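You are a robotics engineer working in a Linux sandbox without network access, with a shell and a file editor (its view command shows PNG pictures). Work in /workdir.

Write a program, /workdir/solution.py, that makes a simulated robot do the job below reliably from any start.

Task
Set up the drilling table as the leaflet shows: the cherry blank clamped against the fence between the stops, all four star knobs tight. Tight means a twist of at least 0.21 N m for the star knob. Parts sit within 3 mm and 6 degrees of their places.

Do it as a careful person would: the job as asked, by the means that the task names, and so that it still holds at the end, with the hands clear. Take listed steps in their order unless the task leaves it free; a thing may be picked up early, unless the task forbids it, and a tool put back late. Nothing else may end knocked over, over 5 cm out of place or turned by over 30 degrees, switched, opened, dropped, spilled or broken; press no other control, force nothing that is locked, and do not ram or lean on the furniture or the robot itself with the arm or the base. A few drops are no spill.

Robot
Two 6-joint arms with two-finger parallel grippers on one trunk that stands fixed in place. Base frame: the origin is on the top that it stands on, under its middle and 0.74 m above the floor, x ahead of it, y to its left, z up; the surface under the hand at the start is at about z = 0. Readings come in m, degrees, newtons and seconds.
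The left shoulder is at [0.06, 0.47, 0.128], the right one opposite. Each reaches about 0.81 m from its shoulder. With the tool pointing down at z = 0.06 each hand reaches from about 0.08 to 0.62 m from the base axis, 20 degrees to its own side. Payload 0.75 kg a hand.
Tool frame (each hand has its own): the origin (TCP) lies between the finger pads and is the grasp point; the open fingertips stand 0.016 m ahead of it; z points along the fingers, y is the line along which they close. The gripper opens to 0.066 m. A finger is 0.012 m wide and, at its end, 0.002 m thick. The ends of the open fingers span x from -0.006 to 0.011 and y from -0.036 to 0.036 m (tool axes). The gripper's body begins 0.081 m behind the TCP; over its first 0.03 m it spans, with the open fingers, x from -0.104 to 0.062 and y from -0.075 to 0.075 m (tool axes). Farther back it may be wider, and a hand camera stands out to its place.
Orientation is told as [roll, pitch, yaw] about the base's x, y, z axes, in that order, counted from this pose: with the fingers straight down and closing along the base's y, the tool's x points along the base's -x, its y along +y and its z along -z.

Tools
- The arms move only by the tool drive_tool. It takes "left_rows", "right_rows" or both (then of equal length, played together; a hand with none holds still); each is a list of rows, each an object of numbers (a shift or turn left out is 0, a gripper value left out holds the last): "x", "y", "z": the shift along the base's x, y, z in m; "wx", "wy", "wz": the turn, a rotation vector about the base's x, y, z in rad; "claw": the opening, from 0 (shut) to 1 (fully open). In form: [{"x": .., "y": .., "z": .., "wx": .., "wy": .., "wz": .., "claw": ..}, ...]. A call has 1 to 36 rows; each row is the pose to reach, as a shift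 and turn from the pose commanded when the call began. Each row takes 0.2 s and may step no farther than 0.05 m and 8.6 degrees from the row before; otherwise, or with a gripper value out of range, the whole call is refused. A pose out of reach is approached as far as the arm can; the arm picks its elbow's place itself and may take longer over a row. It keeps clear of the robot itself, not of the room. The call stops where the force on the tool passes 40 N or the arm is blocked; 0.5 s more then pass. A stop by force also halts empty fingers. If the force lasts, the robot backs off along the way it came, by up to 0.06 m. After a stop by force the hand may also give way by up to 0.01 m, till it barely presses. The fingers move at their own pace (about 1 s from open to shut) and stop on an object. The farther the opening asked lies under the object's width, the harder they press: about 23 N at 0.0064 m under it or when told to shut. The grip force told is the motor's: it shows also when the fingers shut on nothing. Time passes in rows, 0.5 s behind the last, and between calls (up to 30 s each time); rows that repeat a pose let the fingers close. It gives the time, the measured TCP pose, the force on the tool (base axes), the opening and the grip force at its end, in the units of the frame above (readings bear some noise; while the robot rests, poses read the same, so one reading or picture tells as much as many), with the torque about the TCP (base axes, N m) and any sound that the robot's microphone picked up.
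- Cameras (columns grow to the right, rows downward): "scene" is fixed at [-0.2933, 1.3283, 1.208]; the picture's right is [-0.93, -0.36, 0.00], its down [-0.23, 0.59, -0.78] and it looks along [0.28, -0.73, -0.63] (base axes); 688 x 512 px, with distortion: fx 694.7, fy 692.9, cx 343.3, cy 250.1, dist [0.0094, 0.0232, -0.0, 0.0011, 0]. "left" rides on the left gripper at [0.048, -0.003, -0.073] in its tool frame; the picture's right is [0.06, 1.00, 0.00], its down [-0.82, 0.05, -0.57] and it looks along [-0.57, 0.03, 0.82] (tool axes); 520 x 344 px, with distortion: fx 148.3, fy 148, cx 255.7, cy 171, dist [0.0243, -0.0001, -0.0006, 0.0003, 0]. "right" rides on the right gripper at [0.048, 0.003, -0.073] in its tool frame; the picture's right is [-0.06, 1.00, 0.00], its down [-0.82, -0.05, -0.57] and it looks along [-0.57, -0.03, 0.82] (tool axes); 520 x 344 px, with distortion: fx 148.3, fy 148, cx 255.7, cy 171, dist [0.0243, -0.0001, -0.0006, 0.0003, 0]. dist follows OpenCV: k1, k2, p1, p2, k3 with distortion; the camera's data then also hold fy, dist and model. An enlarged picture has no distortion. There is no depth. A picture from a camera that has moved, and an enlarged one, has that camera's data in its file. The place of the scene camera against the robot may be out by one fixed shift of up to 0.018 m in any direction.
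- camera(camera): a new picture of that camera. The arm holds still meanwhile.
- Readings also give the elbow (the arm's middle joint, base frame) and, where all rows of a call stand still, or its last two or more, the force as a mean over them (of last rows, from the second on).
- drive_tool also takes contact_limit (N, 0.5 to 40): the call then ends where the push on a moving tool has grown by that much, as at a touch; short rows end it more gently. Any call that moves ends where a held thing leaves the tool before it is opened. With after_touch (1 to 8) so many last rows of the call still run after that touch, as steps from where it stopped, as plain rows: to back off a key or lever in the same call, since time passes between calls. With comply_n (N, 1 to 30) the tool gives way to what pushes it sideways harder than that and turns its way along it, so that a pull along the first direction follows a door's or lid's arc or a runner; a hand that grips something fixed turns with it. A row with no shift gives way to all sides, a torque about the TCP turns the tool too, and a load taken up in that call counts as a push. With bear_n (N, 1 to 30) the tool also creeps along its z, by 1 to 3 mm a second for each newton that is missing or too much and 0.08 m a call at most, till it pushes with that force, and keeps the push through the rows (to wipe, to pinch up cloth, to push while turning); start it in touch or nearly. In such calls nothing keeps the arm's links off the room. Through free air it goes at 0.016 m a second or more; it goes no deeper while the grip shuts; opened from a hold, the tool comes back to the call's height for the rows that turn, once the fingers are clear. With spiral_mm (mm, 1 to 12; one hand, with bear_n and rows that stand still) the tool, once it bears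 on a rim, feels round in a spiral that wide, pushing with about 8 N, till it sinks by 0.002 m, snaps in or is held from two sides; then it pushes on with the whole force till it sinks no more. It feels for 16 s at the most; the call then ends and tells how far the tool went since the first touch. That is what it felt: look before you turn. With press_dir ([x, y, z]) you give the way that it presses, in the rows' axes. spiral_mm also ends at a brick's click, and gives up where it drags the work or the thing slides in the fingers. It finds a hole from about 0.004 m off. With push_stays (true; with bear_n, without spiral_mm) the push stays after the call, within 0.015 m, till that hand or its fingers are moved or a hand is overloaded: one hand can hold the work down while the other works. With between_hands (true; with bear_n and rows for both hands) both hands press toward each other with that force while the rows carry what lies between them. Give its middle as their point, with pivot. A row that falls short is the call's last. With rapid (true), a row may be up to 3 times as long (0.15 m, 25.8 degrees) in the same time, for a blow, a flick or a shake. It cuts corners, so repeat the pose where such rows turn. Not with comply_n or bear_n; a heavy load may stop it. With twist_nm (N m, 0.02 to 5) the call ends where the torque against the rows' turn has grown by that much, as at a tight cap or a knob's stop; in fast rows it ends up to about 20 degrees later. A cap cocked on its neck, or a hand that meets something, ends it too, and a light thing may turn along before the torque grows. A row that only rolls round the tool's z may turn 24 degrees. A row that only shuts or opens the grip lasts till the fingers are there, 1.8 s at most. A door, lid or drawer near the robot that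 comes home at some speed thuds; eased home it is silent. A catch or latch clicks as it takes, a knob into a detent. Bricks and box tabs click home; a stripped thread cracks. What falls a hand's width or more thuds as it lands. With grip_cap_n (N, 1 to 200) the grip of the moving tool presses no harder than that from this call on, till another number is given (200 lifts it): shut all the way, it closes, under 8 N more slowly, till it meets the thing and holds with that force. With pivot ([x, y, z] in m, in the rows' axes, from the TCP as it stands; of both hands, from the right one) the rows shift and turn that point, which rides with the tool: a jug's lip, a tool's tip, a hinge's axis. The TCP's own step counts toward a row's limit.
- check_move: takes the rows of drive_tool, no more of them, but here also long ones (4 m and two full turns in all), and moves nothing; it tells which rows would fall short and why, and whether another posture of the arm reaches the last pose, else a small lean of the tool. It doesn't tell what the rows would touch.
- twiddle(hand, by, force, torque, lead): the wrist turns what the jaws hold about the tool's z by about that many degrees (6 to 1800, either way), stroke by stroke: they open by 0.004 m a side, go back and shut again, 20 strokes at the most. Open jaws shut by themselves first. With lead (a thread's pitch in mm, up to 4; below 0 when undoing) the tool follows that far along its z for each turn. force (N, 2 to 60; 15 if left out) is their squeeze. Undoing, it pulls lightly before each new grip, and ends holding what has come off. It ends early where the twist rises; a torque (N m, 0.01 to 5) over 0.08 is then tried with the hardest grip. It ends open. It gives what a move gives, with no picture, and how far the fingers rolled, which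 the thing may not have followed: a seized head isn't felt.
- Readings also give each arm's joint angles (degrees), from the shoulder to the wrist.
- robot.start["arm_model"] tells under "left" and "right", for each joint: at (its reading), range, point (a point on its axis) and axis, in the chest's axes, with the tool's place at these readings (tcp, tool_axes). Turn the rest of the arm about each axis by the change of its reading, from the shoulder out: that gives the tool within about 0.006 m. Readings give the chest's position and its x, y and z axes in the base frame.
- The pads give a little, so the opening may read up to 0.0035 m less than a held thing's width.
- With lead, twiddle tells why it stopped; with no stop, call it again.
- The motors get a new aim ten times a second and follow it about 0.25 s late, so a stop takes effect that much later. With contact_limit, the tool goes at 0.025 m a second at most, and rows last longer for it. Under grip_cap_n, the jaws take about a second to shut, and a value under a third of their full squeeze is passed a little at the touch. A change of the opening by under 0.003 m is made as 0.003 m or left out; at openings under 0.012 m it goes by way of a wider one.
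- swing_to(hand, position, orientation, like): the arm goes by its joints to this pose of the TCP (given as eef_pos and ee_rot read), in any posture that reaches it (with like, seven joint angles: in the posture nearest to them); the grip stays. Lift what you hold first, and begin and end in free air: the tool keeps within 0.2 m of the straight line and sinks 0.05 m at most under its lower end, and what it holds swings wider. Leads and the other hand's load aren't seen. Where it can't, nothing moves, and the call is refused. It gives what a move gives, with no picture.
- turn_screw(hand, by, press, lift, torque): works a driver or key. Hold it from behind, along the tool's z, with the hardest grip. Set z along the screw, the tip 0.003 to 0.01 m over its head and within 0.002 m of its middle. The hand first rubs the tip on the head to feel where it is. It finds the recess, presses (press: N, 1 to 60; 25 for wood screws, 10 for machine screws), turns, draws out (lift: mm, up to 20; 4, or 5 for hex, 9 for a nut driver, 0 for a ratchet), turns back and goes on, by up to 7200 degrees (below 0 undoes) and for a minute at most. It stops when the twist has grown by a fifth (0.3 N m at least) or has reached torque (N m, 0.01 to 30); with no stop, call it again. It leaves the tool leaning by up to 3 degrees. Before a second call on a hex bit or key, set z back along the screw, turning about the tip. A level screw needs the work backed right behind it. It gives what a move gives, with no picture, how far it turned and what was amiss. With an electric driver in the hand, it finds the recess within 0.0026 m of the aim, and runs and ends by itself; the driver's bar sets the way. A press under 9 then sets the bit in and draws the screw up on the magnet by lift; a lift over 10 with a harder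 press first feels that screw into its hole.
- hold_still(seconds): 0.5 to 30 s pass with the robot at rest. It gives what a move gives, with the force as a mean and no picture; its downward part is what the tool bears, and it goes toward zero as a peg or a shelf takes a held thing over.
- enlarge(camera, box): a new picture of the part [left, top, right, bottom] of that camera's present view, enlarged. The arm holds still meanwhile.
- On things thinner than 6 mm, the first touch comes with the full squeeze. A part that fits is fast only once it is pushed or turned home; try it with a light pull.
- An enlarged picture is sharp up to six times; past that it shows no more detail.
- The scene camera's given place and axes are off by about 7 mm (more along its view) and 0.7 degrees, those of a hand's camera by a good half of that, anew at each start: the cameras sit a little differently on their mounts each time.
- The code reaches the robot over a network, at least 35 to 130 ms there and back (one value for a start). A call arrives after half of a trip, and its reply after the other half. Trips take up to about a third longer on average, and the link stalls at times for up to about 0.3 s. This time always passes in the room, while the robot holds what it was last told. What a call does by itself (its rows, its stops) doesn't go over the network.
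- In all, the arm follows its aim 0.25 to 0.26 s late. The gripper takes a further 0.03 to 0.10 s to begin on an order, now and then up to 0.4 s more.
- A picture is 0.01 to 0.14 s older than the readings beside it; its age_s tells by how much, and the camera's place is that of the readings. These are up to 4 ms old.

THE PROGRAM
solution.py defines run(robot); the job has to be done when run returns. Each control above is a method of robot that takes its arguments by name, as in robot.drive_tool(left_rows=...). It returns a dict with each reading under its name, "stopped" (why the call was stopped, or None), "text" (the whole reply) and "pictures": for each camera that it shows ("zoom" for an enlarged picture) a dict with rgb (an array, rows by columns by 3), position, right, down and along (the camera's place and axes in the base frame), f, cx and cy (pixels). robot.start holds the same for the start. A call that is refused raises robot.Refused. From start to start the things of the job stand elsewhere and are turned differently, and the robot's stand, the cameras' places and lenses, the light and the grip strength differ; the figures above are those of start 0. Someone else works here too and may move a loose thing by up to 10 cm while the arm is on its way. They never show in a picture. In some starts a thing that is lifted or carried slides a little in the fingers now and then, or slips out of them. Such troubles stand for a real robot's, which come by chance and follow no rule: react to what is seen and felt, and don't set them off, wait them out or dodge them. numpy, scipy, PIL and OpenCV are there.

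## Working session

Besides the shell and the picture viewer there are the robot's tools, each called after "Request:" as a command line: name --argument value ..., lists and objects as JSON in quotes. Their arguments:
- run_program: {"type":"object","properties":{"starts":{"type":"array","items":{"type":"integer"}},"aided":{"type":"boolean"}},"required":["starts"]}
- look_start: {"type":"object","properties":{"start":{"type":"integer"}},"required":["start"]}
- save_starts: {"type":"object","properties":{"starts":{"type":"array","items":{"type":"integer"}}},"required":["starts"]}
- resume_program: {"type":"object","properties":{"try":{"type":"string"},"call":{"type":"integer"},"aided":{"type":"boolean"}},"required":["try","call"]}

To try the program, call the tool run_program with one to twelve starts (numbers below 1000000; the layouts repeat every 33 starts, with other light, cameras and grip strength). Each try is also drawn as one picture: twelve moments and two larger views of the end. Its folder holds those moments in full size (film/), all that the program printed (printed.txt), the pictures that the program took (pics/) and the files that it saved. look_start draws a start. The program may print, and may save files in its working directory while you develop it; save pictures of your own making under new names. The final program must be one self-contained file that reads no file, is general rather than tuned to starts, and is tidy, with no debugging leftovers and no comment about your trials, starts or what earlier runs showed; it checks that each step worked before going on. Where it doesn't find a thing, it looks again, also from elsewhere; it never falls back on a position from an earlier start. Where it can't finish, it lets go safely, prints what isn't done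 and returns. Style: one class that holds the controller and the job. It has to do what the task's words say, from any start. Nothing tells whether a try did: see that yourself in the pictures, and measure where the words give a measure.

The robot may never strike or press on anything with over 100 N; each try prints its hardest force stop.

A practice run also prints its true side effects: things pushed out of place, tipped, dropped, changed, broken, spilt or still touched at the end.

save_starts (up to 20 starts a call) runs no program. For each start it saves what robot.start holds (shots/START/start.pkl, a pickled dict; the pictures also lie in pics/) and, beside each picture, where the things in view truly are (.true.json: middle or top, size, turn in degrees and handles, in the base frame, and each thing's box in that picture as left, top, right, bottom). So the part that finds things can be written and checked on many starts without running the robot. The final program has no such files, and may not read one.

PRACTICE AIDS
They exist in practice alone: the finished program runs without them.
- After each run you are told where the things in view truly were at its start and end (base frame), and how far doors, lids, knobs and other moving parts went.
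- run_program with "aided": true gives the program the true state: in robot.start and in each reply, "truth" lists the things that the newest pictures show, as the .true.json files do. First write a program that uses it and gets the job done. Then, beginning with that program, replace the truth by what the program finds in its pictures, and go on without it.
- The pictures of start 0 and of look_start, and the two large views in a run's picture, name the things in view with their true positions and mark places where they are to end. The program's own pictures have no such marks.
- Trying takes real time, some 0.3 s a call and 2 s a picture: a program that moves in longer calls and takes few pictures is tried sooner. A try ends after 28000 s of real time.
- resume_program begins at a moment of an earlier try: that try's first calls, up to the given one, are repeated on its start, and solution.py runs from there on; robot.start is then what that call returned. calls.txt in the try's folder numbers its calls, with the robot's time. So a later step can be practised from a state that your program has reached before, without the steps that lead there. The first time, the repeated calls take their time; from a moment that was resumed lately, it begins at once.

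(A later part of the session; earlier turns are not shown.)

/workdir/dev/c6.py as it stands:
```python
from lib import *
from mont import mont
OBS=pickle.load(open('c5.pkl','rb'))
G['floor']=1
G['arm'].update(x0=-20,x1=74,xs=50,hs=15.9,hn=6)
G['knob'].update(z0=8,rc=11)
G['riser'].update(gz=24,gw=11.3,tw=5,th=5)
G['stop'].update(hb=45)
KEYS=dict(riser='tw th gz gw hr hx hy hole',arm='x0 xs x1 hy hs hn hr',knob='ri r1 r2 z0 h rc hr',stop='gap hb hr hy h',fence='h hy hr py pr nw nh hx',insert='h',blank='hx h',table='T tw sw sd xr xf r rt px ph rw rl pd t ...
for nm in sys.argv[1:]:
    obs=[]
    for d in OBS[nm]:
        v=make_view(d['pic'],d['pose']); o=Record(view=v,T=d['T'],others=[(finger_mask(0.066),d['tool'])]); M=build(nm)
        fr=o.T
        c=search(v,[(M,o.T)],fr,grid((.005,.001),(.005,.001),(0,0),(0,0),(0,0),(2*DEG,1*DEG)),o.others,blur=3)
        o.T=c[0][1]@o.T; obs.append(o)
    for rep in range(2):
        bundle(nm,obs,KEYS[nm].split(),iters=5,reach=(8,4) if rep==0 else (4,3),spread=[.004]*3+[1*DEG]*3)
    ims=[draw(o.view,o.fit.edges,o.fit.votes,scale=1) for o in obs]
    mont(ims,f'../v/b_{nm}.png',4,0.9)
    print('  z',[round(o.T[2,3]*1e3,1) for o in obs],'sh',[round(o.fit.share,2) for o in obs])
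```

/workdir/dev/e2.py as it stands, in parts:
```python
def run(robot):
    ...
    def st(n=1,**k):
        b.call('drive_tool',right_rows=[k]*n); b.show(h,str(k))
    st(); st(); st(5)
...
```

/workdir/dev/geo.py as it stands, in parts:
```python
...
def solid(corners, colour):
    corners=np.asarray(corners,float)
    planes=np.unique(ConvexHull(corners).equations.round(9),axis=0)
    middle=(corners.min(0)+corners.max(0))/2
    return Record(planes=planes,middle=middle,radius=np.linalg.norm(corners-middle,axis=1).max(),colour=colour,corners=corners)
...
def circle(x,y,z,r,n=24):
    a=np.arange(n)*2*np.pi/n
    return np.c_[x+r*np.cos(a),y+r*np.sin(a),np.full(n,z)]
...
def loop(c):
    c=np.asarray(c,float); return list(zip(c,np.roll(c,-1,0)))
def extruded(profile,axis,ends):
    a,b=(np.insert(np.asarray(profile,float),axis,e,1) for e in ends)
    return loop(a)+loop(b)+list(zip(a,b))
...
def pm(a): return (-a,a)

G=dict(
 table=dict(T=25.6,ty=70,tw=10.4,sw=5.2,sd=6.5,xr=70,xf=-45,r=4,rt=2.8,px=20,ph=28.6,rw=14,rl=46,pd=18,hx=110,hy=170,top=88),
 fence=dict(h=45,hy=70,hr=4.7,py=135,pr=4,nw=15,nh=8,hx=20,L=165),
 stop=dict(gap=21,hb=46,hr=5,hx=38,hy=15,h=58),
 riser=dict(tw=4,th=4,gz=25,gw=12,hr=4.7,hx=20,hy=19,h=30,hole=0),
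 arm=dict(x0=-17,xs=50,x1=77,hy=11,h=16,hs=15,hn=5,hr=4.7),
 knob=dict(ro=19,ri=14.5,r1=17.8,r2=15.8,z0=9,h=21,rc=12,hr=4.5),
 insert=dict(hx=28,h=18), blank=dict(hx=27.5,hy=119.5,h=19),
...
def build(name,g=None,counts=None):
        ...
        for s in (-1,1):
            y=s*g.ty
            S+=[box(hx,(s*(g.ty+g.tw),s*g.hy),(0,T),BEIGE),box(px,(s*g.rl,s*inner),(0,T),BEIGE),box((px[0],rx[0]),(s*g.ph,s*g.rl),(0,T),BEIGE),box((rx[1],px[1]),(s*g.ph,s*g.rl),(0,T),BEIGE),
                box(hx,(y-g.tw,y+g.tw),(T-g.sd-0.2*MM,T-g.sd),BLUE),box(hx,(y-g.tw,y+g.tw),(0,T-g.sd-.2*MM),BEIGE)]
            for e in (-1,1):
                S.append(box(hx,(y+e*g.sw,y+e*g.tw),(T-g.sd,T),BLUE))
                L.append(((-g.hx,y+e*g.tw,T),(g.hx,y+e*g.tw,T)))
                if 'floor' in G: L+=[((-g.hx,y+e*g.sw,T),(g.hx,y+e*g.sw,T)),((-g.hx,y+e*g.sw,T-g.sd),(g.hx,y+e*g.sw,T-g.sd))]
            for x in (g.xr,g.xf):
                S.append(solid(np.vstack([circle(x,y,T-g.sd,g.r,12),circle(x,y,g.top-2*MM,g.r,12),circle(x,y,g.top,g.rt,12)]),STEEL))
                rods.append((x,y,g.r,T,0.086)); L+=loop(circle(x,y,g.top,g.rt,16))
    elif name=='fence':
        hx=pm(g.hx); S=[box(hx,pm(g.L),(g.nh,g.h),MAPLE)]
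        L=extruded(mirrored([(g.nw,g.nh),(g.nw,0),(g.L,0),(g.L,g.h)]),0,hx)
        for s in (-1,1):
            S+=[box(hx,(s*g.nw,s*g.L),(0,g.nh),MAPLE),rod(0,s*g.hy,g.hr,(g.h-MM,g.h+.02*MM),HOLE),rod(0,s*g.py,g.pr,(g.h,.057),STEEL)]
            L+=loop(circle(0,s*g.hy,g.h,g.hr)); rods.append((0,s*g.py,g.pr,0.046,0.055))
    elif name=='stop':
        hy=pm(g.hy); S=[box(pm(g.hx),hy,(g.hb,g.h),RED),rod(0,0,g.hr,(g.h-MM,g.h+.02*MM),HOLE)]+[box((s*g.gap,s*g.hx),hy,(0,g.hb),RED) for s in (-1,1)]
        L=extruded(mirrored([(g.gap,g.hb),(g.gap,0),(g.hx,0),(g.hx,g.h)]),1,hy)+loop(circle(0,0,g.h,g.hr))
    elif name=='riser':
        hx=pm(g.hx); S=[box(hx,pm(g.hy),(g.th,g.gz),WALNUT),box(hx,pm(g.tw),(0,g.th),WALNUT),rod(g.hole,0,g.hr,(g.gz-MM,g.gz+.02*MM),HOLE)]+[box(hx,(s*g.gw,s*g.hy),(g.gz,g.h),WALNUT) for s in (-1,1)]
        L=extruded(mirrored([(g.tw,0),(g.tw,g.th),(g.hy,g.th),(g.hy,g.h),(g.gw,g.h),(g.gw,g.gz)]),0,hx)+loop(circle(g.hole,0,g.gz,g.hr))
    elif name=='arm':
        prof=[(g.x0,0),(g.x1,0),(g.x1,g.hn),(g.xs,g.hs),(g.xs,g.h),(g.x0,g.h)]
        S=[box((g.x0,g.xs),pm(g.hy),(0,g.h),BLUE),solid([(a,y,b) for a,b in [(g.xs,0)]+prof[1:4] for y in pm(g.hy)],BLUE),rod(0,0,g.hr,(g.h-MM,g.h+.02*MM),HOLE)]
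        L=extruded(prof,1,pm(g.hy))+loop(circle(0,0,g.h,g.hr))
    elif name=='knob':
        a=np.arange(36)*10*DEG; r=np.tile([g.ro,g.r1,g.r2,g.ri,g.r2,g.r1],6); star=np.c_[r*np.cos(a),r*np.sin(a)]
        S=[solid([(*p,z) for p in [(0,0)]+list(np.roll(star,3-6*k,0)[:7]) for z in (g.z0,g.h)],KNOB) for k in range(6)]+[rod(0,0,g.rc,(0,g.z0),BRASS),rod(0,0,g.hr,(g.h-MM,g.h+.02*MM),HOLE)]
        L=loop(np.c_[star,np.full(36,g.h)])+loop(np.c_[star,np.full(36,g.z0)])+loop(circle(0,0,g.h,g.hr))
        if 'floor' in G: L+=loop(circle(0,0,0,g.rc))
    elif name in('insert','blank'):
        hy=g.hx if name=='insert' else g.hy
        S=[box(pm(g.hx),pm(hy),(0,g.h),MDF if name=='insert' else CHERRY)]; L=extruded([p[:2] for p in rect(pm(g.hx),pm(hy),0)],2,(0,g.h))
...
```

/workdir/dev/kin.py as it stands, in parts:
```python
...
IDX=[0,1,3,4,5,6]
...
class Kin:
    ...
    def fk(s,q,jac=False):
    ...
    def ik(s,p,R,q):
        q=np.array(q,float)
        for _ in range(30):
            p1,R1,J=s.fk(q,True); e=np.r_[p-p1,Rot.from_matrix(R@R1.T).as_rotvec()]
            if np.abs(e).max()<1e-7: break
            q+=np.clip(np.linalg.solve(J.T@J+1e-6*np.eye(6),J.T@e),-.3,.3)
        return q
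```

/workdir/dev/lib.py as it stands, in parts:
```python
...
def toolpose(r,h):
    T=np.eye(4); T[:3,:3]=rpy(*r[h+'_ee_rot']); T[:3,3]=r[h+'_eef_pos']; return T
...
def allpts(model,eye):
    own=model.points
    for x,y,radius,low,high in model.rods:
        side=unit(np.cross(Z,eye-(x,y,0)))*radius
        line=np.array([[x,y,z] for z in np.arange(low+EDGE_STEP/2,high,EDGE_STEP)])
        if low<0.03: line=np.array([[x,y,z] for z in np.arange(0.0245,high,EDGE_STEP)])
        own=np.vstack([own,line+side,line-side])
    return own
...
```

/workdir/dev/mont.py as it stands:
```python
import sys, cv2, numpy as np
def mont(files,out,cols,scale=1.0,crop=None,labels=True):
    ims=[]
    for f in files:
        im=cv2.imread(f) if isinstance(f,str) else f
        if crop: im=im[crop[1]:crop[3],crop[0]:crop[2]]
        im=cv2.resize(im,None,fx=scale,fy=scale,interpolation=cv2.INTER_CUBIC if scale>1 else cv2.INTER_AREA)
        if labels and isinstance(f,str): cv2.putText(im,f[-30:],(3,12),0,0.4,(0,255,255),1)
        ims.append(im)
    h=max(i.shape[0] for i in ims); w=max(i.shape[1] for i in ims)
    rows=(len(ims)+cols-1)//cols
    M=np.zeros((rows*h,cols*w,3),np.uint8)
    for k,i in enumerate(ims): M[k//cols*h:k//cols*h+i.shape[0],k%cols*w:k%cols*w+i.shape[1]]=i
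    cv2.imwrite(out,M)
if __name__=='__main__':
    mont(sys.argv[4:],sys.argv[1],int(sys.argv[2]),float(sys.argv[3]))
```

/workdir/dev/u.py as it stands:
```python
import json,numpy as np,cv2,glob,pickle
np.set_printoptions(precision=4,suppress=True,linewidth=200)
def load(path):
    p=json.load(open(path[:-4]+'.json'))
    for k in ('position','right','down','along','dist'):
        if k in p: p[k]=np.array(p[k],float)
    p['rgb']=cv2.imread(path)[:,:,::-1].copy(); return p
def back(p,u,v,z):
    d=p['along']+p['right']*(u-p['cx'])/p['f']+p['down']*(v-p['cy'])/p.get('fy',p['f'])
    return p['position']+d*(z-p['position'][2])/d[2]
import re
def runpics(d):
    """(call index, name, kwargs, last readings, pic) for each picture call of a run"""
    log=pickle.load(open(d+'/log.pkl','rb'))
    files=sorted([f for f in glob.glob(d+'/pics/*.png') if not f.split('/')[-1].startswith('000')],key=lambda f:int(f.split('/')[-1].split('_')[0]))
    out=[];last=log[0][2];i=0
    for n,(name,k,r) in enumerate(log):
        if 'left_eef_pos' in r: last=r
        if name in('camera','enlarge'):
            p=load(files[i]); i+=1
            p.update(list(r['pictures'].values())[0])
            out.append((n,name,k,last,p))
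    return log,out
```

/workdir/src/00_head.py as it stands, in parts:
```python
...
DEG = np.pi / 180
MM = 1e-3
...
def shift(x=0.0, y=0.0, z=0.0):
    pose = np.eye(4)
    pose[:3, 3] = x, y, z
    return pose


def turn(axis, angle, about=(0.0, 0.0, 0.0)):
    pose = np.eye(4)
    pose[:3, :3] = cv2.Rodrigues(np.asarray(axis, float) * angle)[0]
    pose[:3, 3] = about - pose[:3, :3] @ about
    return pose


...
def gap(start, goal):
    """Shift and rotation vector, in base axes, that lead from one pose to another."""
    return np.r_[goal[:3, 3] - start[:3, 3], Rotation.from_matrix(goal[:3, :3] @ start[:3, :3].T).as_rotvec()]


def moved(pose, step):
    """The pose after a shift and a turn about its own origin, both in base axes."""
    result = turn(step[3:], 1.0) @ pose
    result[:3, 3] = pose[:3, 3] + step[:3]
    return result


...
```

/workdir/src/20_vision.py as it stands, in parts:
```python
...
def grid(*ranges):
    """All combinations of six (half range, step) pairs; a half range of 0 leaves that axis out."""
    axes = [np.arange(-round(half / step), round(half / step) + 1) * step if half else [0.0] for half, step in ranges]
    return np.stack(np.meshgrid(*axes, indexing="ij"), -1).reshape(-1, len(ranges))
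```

```bash
cd /workdir/dev; python3 - <<'EOF'
import re
s=open('geo.py').read()
s=s.replace("""            for x in (g.xr,g.xf):
                S.append(solid(np.vstack([circle(x,y,T-g.sd,g.r,12),circle(x,y,g.top-2*MM,g.r,12),circle(x,y,g.top,g.rt,12)]),STEEL))
                rods.append((x,y,g.r,T,0.086)); L+=loop(circle(x,y,g.top,g.rt,16))""","""            for x,top in ((g.xr,g.top),(g.xf,g.topf)):
                S.append(solid(np.vstack([circle(x,y,T-g.sd,g.r,12),circle(x,y,top-1.5*MM,g.r,12),circle(x,y,top,g.rt,12)]),STEEL))
                rods.append((x,y,g.r,T,0.086)); L+=loop(circle(x,y,top,g.rt,16))""")
s=s.replace("T=25.6,ty=70,tw=10.4,sw=5.2,sd=6.5,xr=70,xf=-45,r=4,rt=2.8,px=20,ph=28.6,rw=14,rl=46,pd=18,hx=110,hy=170,top=88","T=30,ty=70,tw=10.5,sw=5,sd=5.5,xr=70,xf=-45,r=3.9,rt=2.9,px=20,ph=28.7,rw=14.2,rl=46.1,pd=18,hx=110,hy=170,top=92.3,topf=92.3")
s=s.replace("h=45,hy=70,hr=4.7,py=135,pr=4,nw=15,nh=8","h=45,hy=70,hr=4.8,py=135.5,pr=4,nw=15,nh=10")
s=s.replace("gap=21,hb=46,hr=5,","gap=20.8,hb=45,hr=4.8,")
s=s.replace("tw=4,th=4,gz=25,gw=12,hr=4.7","tw=4.55,th=5,gz=24.1,gw=11.4,hr=4.65")
s=s.replace("x0=-17,xs=50,x1=77,hy=11,h=16,hs=15,hn=5,hr=4.7","x0=-20,xs=50.5,x1=74,hy=11,h=16,hs=15.9,hn=6.4,hr=4.9")
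s=s.replace("z0=9,h=21,rc=12","z0=8,h=21,rc=11")
open('geo.py','w').write(s)
s=open('lib.py').read(); s=s.replace("np.arange(0.0245,high","np.arange(0.0305,high").replace("if low<0.03:","if low<0.035:"); open('lib.py','w').write(s)
s=open('c6.py').read()
s=re.sub(r"G\['\w+'\]\.update\(.*\)\n","",s).replace("pd top'","pd top topf hx hy'").replace("T=d['T'],","T=shift(0,0,-.0042)@d['T']@turn(Z,30*DEG*(nm=='knob')),").replace("round(o.T[2,3]*1e3,1)","round(float(o.T[2,3])*1e3,1)")
open('c6.py','w').write(s)
EOF
python3 c6.py knob table arm; cd ..; python3 -c "
import cv2,numpy as np
a=cv2.imread('v/b_table.png'); b=cv2.imread('v/b_knob.png'); cv2.imwrite('v/m1.png',np.vstack([a,b]))"
```

```text
knob 5 share 0.64 ri=14.31±0.07 r1=17.80±0.08 r2=15.34±0.06 z0=8.14±0.14 h=20.16±0.15 rc=10.35±0.12 hr=4.63±0.05
knob 5 share 0.64 ri=14.31±0.07 r1=17.79±0.08 r2=15.33±0.06 z0=8.13±0.14 h=20.12±0.15 rc=10.32±0.12 hr=4.63±0.05
  z [-1.6, -2.7, -1.0, -2.3, -1.4] sh [0.68, 0.51, 0.66, 0.68, 0.66]
table 11 share 0.89 T=30.16±0.43 tw=10.48±0.01 sw=5.00±0.02 sd=5.50±0.04 xr=70.23±0.08 xf=-44.91±0.07 r=3.85±0.02 rt=3.06±0.13 px=19.86±0.05 ph=28.67±0.02 rw=14.16±0.04 rl=46.13±0.04 pd=17.89±0.06 top=91.94±0.47 topf=93.06±0.48 hx=109.72±0.08 hy=169.98±0.07
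table 11 share 0.89 T=30.16±0.43 tw=10.48±0.01 sw=5.00±0.02 sd=5.50±0.04 xr=70.23±0.08 xf=-44.91±0.07 r=3.85±0.02 rt=3.21±0.13 px=19.86±0.05 ph=28.67±0.02 rw=14.16±0.04 rl=46.13±0.04 pd=17.89±0.06 top=91.57±0.47 topf=93.20±0.48 hx=109.73±0.08 hy=169.98±0.07
  z [-4.0, -4.3, -3.8, -3.9, -4.2, -3.5, -4.3, -3.7, -2.8, -2.6, -4.0] sh [0.89, 0.93, 0.89, 0.89, 0.93, 0.9, 0.92, 0.89, 0.85, 0.79, 0.9]
arm 8 share 0.77 x0=-20.28±0.11 xs=51.77±0.21 x1=75.84±0.29 hy=11.14±0.04 hs=15.89±0.07 hn=6.44±0.07 hr=5.10±0.05
arm 8 share 0.78 x0=-20.30±0.11 xs=51.83±0.21 x1=75.90±0.30 hy=11.15±0.04 hs=15.89±0.07 hn=6.44±0.07 hr=5.10±0.05
  z [-6.5, -12.8, -7.1, -7.7, -7.1, -8.2, -12.1, -7.6] sh [0.77, 0.82, 0.78, 0.7, 0.81, 0.83, 0.8, 0.71]
```

View /workdir/v/m1.png

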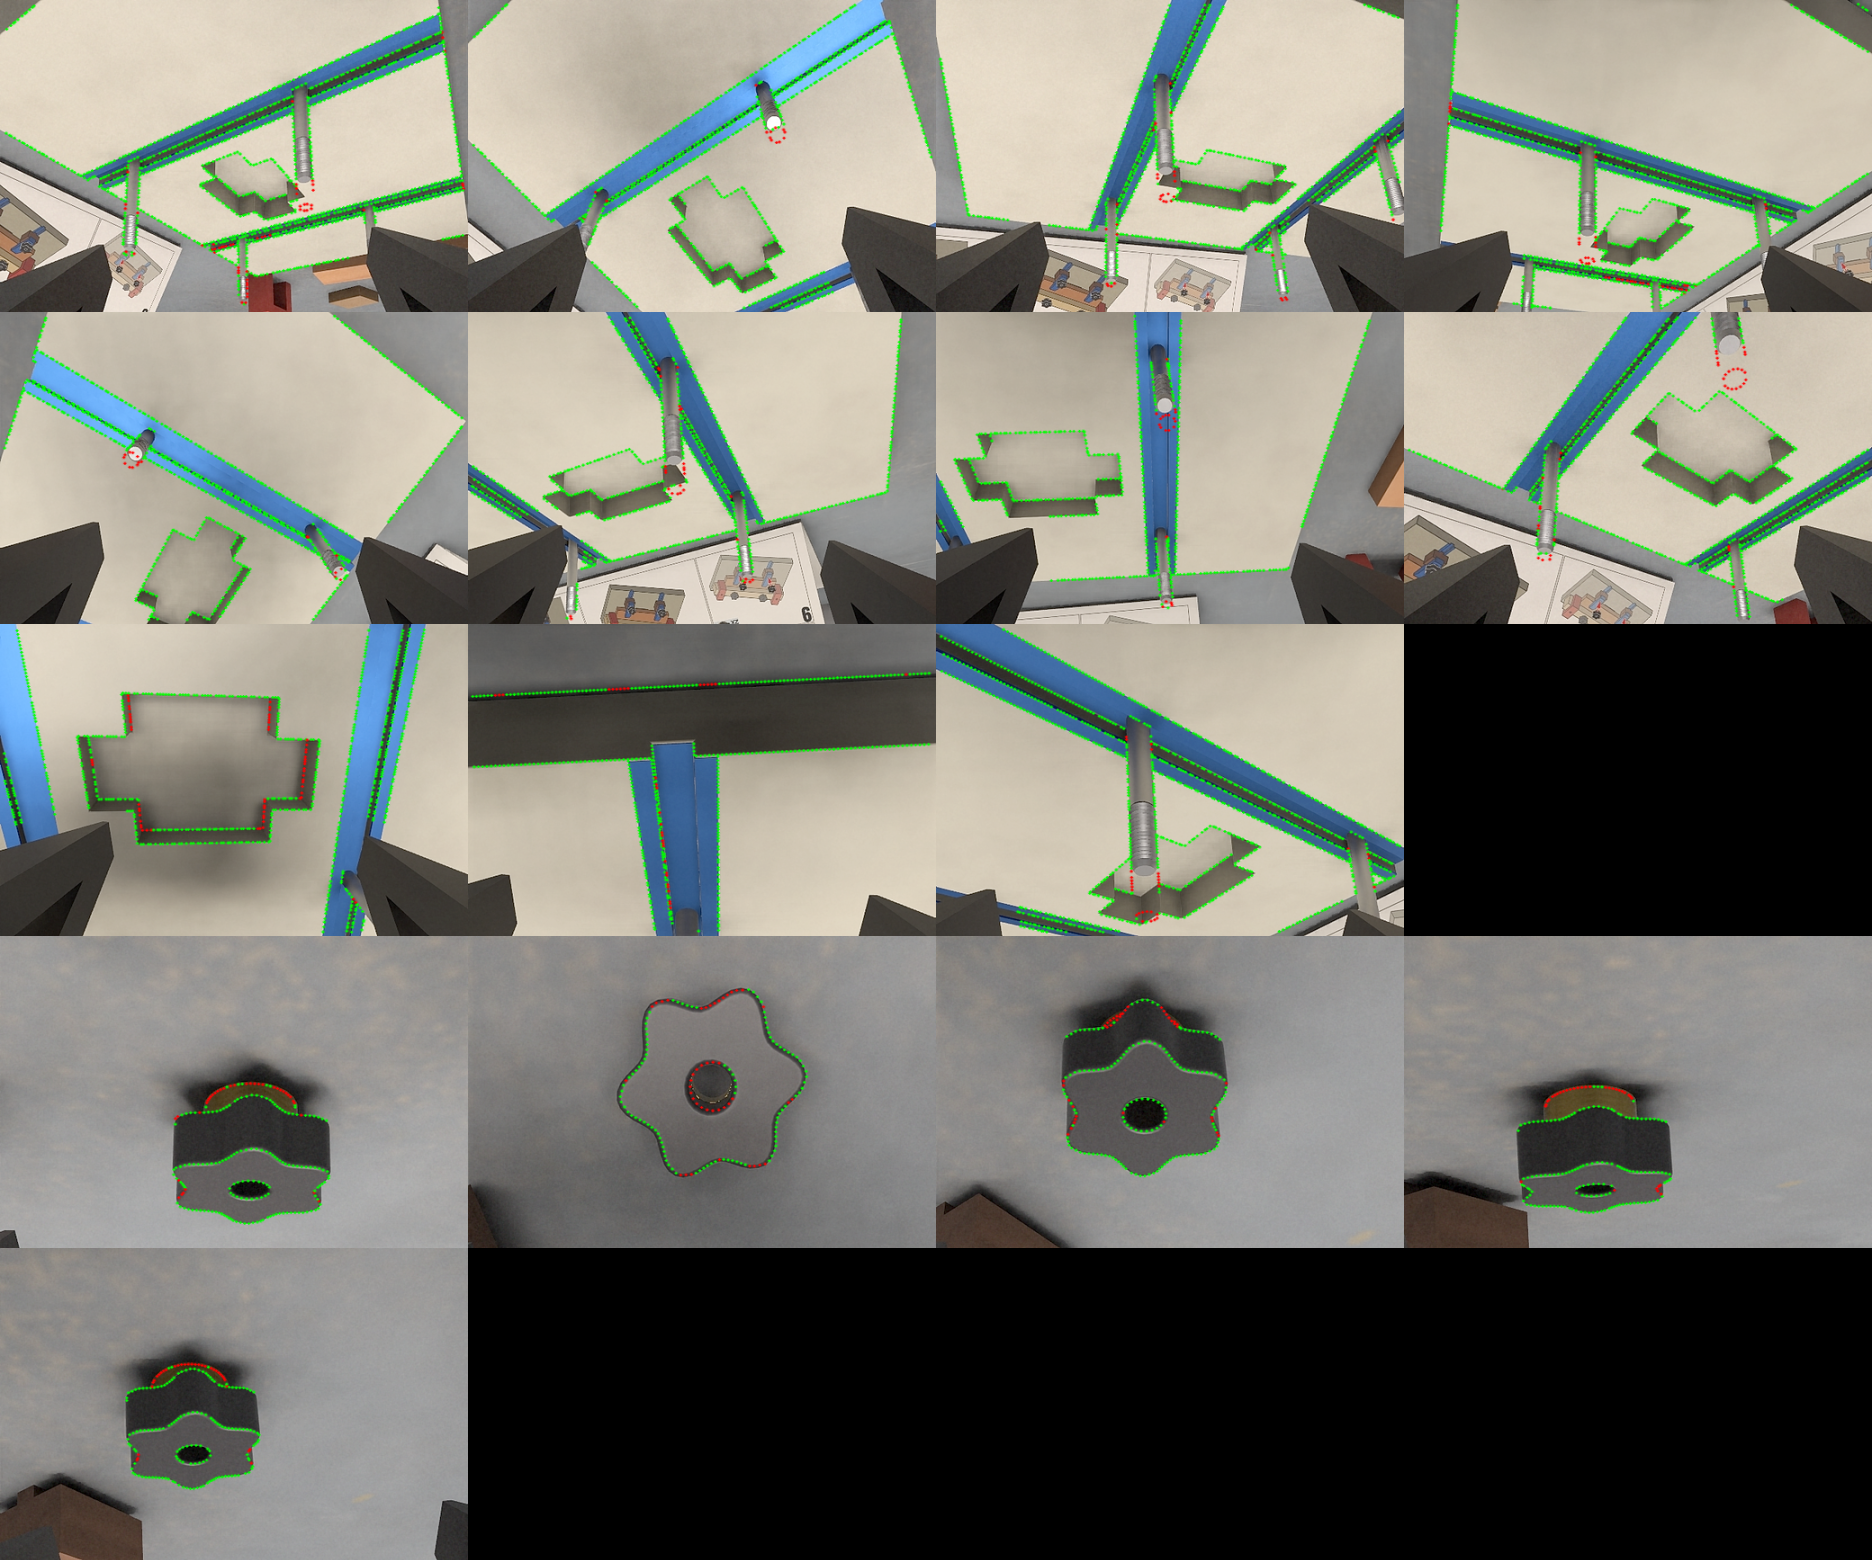

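```bash
cd /workdir/dev; sed -i 's/top=92.3,topf=92.3/top=88,topf=81/; s/rods.append((x,y,g.r,T,0.086))/rods.append((x,y,g.r,T,0.086 if x>0 else 0.079))/; s/ro=19,ri=14.5,r1=17.8,r2=15.8,z0=8,h=21,rc=11,hr=4.5/ro=18.8,ri=14.2,r1=17.6,r2=15.3,z0=8.3,h=21,rc=10.5,hr=4.6/' geo.py
sed -i "s/arm='x0 xs x1 hy/arm='x0 xs hy/; s/knob='ri r1 r2 z0 h rc hr'/knob='ri r1 r2 z0 rc hr'/; s/table='T tw/table='tw/" c6.py
sed -i 's/T=shift(0,0,-.0042)@/T=shift(0,0,-.0042)@/' c6.py
python3 c6.py table knob arm;  cd ..; python3 -c "
import cv2,numpy as np
a=cv2.imread('v/b_table.png'); b=cv2.imread('v/b_arm.png'); cv2.imwrite('v/m1.png',np.vstack([a,b]))"
```

```text
table 11 share 0.90 tw=10.48±0.01 sw=5.00±0.02 sd=5.50±0.04 xr=70.23±0.08 xf=-44.92±0.07 r=3.86±0.02 rt=3.07±0.07 px=19.87±0.05 ph=28.67±0.02 rw=14.16±0.04 rl=46.13±0.04 pd=17.87±0.06 top=88.38±0.14 topf=81.47±0.16 hx=109.74±0.07 hy=170.00±0.07
table 11 share 0.90 tw=10.48±0.01 sw=5.01±0.02 sd=5.50±0.04 xr=70.22±0.08 xf=-44.92±0.07 r=3.86±0.02 rt=3.07±0.07 px=19.87±0.05 ph=28.67±0.02 rw=14.16±0.04 rl=46.13±0.04 pd=17.87±0.06 top=88.38±0.14 topf=81.56±0.15 hx=109.74±0.07 hy=170.00±0.07
  z [-3.8, -4.1, -3.7, -3.8, -4.1, -3.3, -4.1, -3.6, -2.6, -2.6, -3.8] sh [0.91, 0.94, 0.9, 0.9, 0.95, 0.91, 0.93, 0.91, 0.85, 0.79, 0.91]
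knob 5 share 0.63 ri=14.16±0.07 r1=17.60±0.08 r2=15.18±0.06 z0=9.12±0.06 rc=10.14±0.13 hr=4.58±0.05
knob 5 share 0.64 ri=14.17±0.07 r1=17.60±0.07 r2=15.18±0.06 z0=9.12±0.06 rc=10.15±0.13 hr=4.58±0.05
  z [-1.7, -1.8, -0.6, -2.8, -1.4] sh [0.67, 0.52, 0.64, 0.68, 0.67]
arm 8 share 0.76 x0=-20.04±0.10 xs=50.43±0.06 hy=10.92±0.02 hs=15.91±0.07 hn=6.45±0.07 hr=5.10±0.05
arm 8 share 0.76 x0=-20.03±0.10 xs=50.44±0.06 hy=10.92±0.02 hs=15.91±0.07 hn=6.45±0.07 hr=5.09±0.05
  z [-5.5, -8.8, -5.3, -6.4, -6.0, -6.6, -8.1, -5.7] sh [0.74, 0.83, 0.76, 0.69, 0.79, 0.79, 0.78, 0.71]
```

View /workdir/v/m1.png

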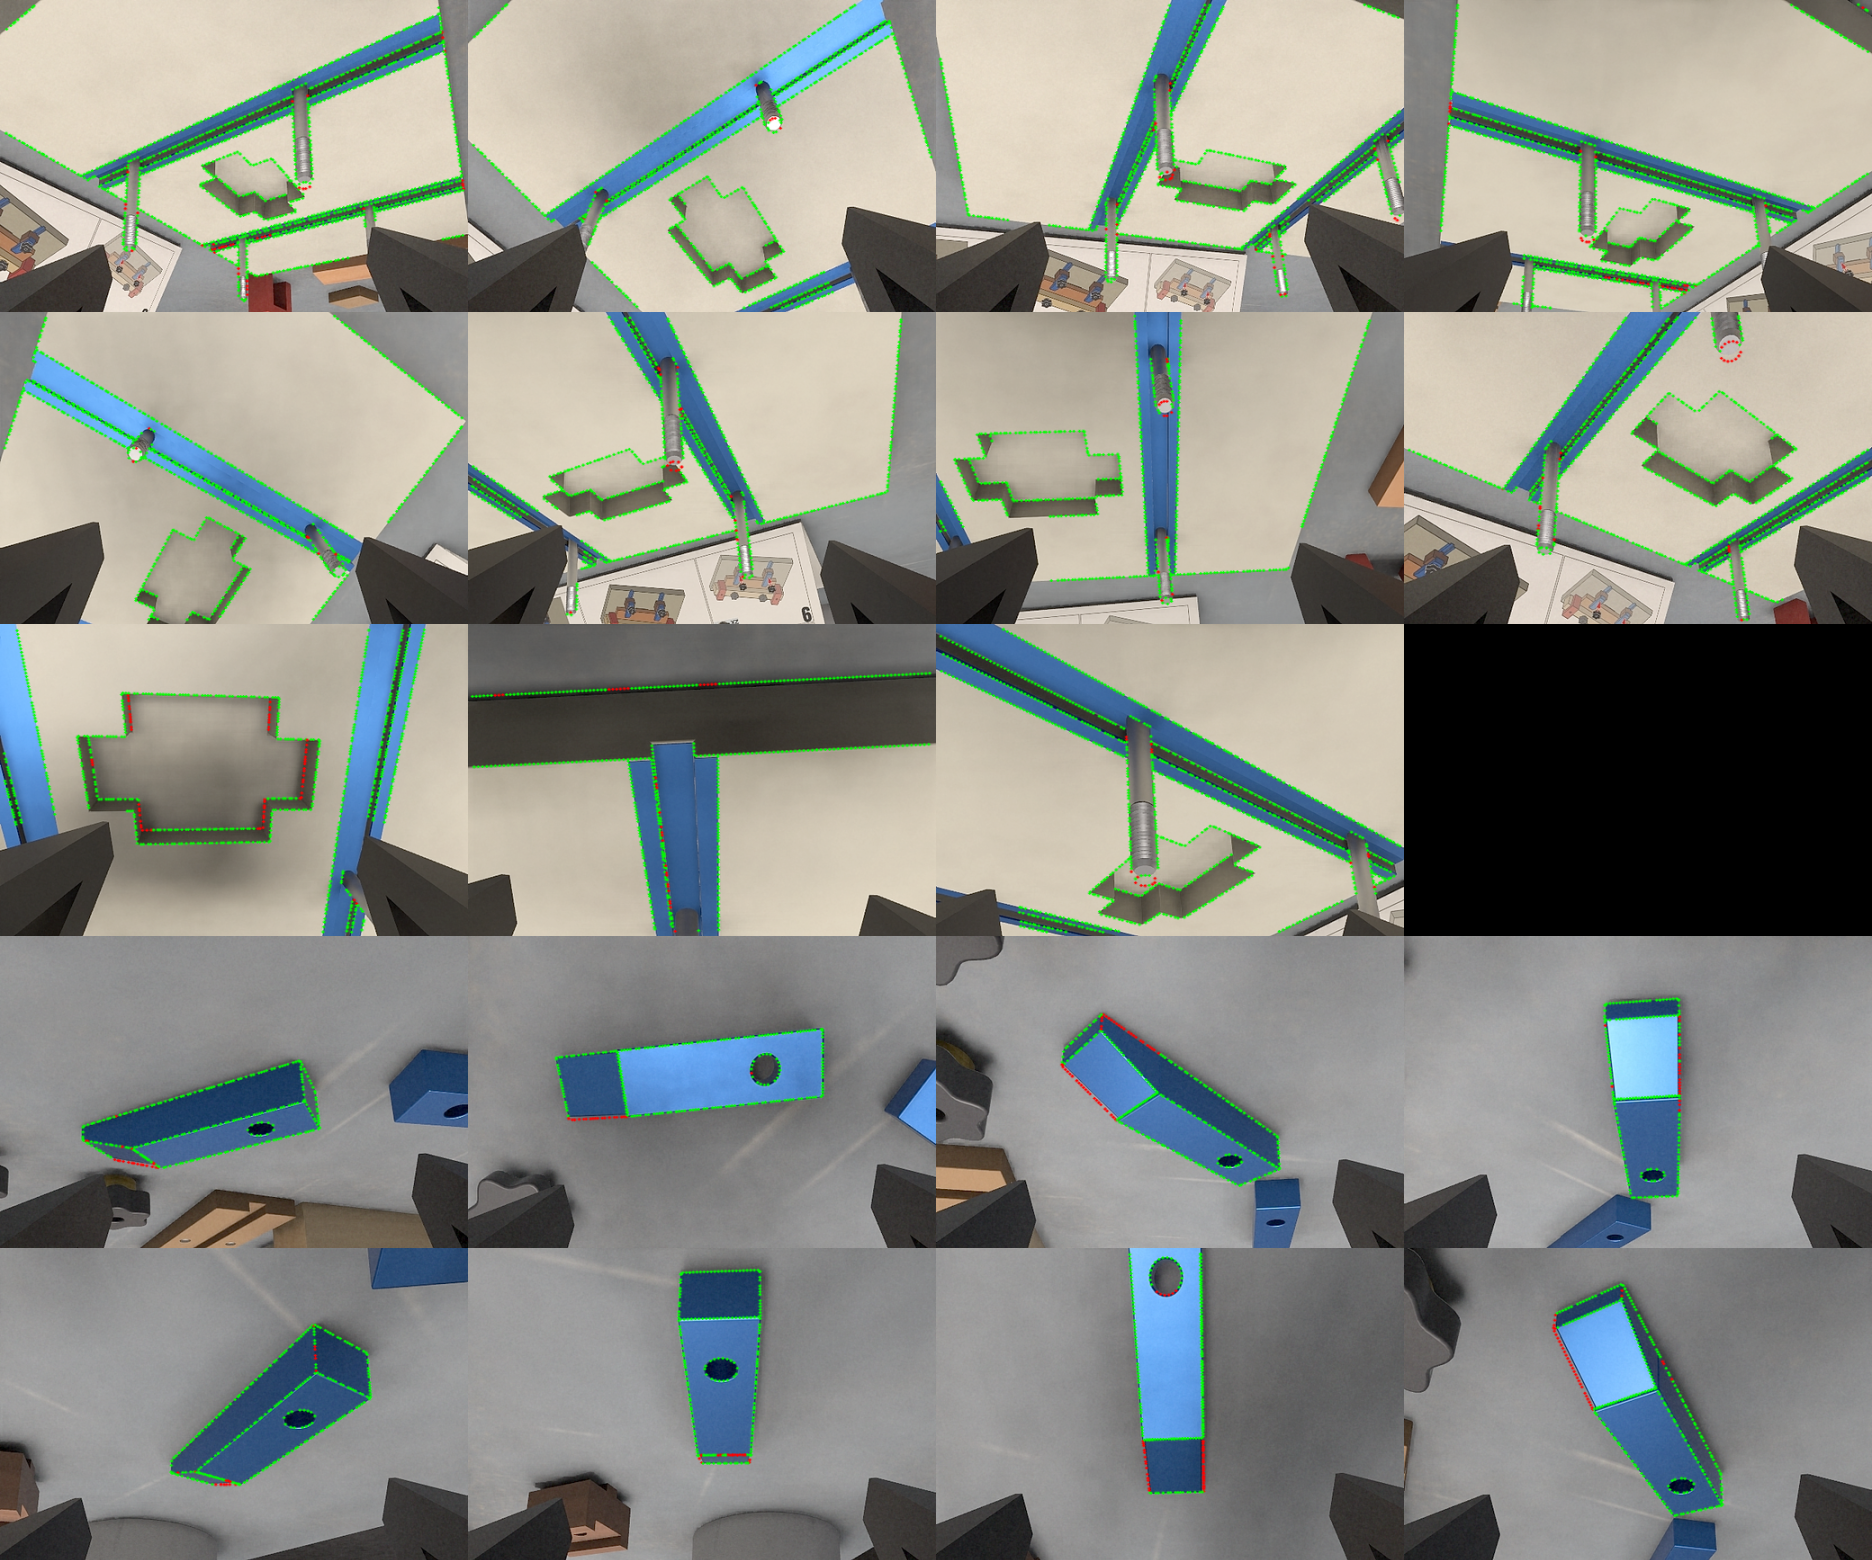

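```bash
cd /workdir/dev; python3 - <<'EOF'
s=open('geo.py').read()
s=s.replace("topf=81","topf=78").replace("0.079))","0.076))").replace("ro=18.8,ri=14.2,r1=17.6,r2=15.3,z0=8.3,h=21,rc=10.5,hr=4.6","ro=19,ri=14.35,r1=17.8,r2=15.35,z0=9.2,h=21.2,rc=10.3,hr=4.6")
s=s.replace("hs=15.9,hn=6.4,hr=4.9","hs=15.9,hn=6.4,hr=4.9,ny=10")
s=s.replace("""solid([(a,y,b) for a,b in [(g.xs,0)]+prof[1:4] for y in pm(g.hy)],BLUE)""","""solid([(a,y,b) for a,b in [(g.xs,0)]+prof[1:4] for y in pm(g.ny)],BLUE)""")
s=s.replace("""L=extruded(prof,1,pm(g.hy))+loop(circle(0,0,g.h,g.hr))""","""L=extruded([(g.x0,0),(g.xs,0),(g.xs,g.h),(g.x0,g.h)],1,pm(g.hy))+extruded([(g.xs,0)]+prof[1:4],1,pm(g.ny))+loop(circle(0,0,g.h,g.hr))""")
open('geo.py','w').write(s)
EOF
sed -i "s/arm='x0 xs hy/arm='ny x0 xs hy/" c6.py; python3 c6.py table arm knob | grep -v "^$" | awk 'NR%3!=1'
cat > k1.py <<'EOF'
from lib import *
from kin import Kin,IDX
def series(run,h):
    log=pickle.load(open(f'../runs/{run}/log.pkl','rb')); st=log[0][2]; K=Kin(st,h)
    cmd=toolpose(st,h); out=[]
    for name,k,r in log[1:]:
        if name!='drive_tool' or h+'_rows' not in k: continue
        row=k[h+'_rows'][-1]; cmd=moved(cmd,np.array([row.get(a,0) for a in ('x','y','z','wx','wy','wz')]))
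        F=toolpose(r,h); qj=np.radians(np.array(r[h+'_joint angles'])[IDX]); q=K.ik(F[:3,3],F[:3,:3],qj); qc=K.ik(cmd[:3,3],cmd[:3,:3],q)
        J=K.fk(q,True)[2]; tau=J.T@np.r_[r[h+'_force'],r[h+'_moment']]
        bad=any('reach' in a for a in r) or r['stopped']
        out.append((q,qc-q,tau,gap(F,cmd),bool(bad),qj))
    return out
if __name__=='__main__':
  for run,h in [('006_start0','right'),('009_start0','right'),('009_start0','left')]+[(f'008_start{s}',h) for s in (0,7,9) for h in ('left','right')]:
    S=series(run,h); n=next((i for i,s in enumerate(S) if s[4]),len(S)); S=S[:n]
    if n<8: print(run,h,n); continue
    E=np.array([s[1] for s in S]); Tq=np.array([s[2] for s in S])
    kp=[];res=[]
    for j in range(6):
        c=np.polyfit(E[:,j],Tq[:,j],1); kp.append(c[0]); res.append(np.std(Tq[:,j]-np.polyval(c,E[:,j])))
    print(run,h,n,'kp',np.round(kp,1),'res',np.round(res,2),'tau range',np.round(Tq.min(0),2),np.round(Tq.max(0),2),'ikdiff',np.abs(np.array([s[0]-s[5] for s in S])).max(0).max()/DEG)
EOF
python3 k1.py
```

```text
table 11 share 0.91 tw=10.48±0.01 sw=5.00±0.02 sd=5.50±0.04 xr=70.23±0.08 xf=-44.90±0.07 r=3.86±0.02 rt=3.01±0.05 px=19.86±0.05 ph=28.67±0.02 rw=14.16±0.04 rl=46.13±0.04 pd=17.88±0.06 top=88.34±0.13 topf=78.61±0.10 hx=109.73±0.07 hy=169.98±0.07
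  z [-3.8, -4.1, -3.7, -3.7, -4.1, -3.3, -4.1, -3.6, -2.6, -2.6, -3.9] sh [0.91, 0.95, 0.91, 0.91, 0.95, 0.92, 0.94, 0.92, 0.85, 0.78, 0.92]
arm 8 share 0.82 ny=10.30±0.03 x0=-20.04±0.10 xs=50.34±0.06 hy=10.93±0.02 hs=15.83±0.07 hn=6.24±0.07 hr=5.10±0.05
  z [-5.5, -8.6, -5.4, -4.5, -5.9, -6.6, -8.1, -5.7] sh [0.78, 0.87, 0.81, 0.83, 0.8, 0.81, 0.91, 0.76]
knob 5 share 0.64 ri=14.32±0.07 r1=17.79±0.08 r2=15.34±0.06 z0=9.20±0.06 rc=10.27±0.13 hr=4.63±0.05
  z [-2.7, -3.7, -2.1, -3.5, -2.5] sh [0.67, 0.52, 0.64, 0.68, 0.67]
006_start0 right 112 kp [-50.9  22.6  -7.2 -10.1   6.1  -6.8] res [0.31 2.74 4.64 0.12 4.13 0.03] tau range [-0.88 -3.45 -6.37 -0.32 -5.83 -0.08] [0.73 4.44 6.5  0.29 5.25 0.06] ikdiff 3.6212691085688538
009_start0 right 76 kp [-10.6 -30.8 -91.8   1.9   7.    0.5] res [0.65 1.54 2.65 0.5  1.71 0.04] tau range [-1.67 -2.73 -5.69 -1.17 -5.23 -0.08] [1.67 3.63 6.09 0.95 4.82 0.08] ikdiff 0.28976539402830975
009_start0 left 55 kp [ -15.1  -40.2 -138.1    2.7   26.4    0.2] res [0.6  1.41 2.65 0.42 1.6  0.04] tau range [-1.39 -2.37 -4.31 -0.8  -2.55 -0.09] [1.57 3.55 5.29 1.23 3.29 0.09] ikdiff 0.3905925856807875
008_start0 left 36 kp [  -7.3   47.1 -215.7   -2.3  117.5   -0.4] res [0.29 0.7  2.35 0.13 2.09 0.04] tau range [-0.56 -1.51 -5.93 -0.26 -4.79 -0.05] [0.81 3.02 6.14 0.36 4.3  0.1 ] ikdiff 0.18925625119697526
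008_start0 right 9 kp [   2.8    8.  -244.5   -1.7   64.6   -0.5] res [0.26 1.48 3.11 0.12 2.53 0.04] tau range [-0.54 -1.83 -4.18 -0.16 -2.74 -0.1 ] [0.3  2.91 6.04 0.21 4.38 0.07] ikdiff 0.12817480215428512
008_start7 left 36 kp [ -7.3  16.  -60.1   0.1  12.3  -0.2] res [0.26 0.89 3.3  0.1  2.18 0.03] tau range [-0.63 -1.64 -4.1  -0.21 -2.81 -0.06] [0.69 2.62 5.22 0.28 3.94 0.06] ikdiff 0.2850140977501747
008_start7 right 13 kp [ -16.5   42.  -203.8   -6.4  -62.8    1.1] res [0.43 0.97 3.66 0.18 2.33 0.03] tau range [-1.   -0.58 -4.17 -0.37 -2.34 -0.06] [0.63 2.92 5.68 0.27 3.7  0.06] ikdiff 0.2314070293937617
008_start9 left 36 kp [ -29.1   36.  -140.1    1.6   41.2   -0.2] res [0.26 0.83 3.31 0.12 2.54 0.03] tau range [-0.55 -1.1  -4.66 -0.27 -3.37 -0.09] [0.7  2.79 5.16 0.16 4.12 0.05] ikdiff 0.22934809059457906
008_start9 right 10 kp [ -12.7   41.4 -163.6   -2.9  103.6    3.5] res [0.33 0.79 2.81 0.16 1.94 0.03] tau range [-0.66 -0.05 -3.86 -0.28 -2.37 -0.09] [0.44 2.76 5.37 0.33 4.21 0.09] ikdiff 0.2574246257245646
```

```bash
cd /workdir/dev; cat > k2.py <<'EOF'
from lib import *
from k1 import series
import matplotlib; matplotlib.use('Agg'); import matplotlib.pyplot as plt
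log=pickle.load(open('../runs/006_start0/log.pkl','rb'))
S=series('006_start0','right'); R=[r for n,k,r in log[1:] if n=='drive_tool' and 'right_rows' in k]
f,a=plt.subplots(5,1,figsize=(14,14))
q=np.array([s[0] for s in S]); e=np.array([s[1] for s in S])
a[0].plot((q-q[0])/DEG,'.-'); a[0].legend(list('012345')); a[0].set_title('q')
a[1].plot(e/DEG,'.-'); a[1].set_title('e')
a[2].plot([r['right_force'] for r in R],'.-'); a[2].set_title('F')
a[3].plot([r['right_moment'] for r in R],'.-'); a[3].set_title('M')
a[4].plot(np.array([s[3][:3] for s in S])*1e3,'.-'); a[4].set_title('cmd-pos')
for x in a: x.grid()
plt.tight_layout(); plt.savefig('../v/m1.png',dpi=85)
print(q[0]/DEG)
EOF
python3 k2.py
```

```text
Traceback (most recent call last):
  File "/workdir/dev/k2.py", line 3, in <module>
    import matplotlib; matplotlib.use('Agg'); import matplotlib.pyplot as plt
    ^^^^^^^^^^^^^^^^^
ModuleNotFoundError: No module named 'matplotlib'
```

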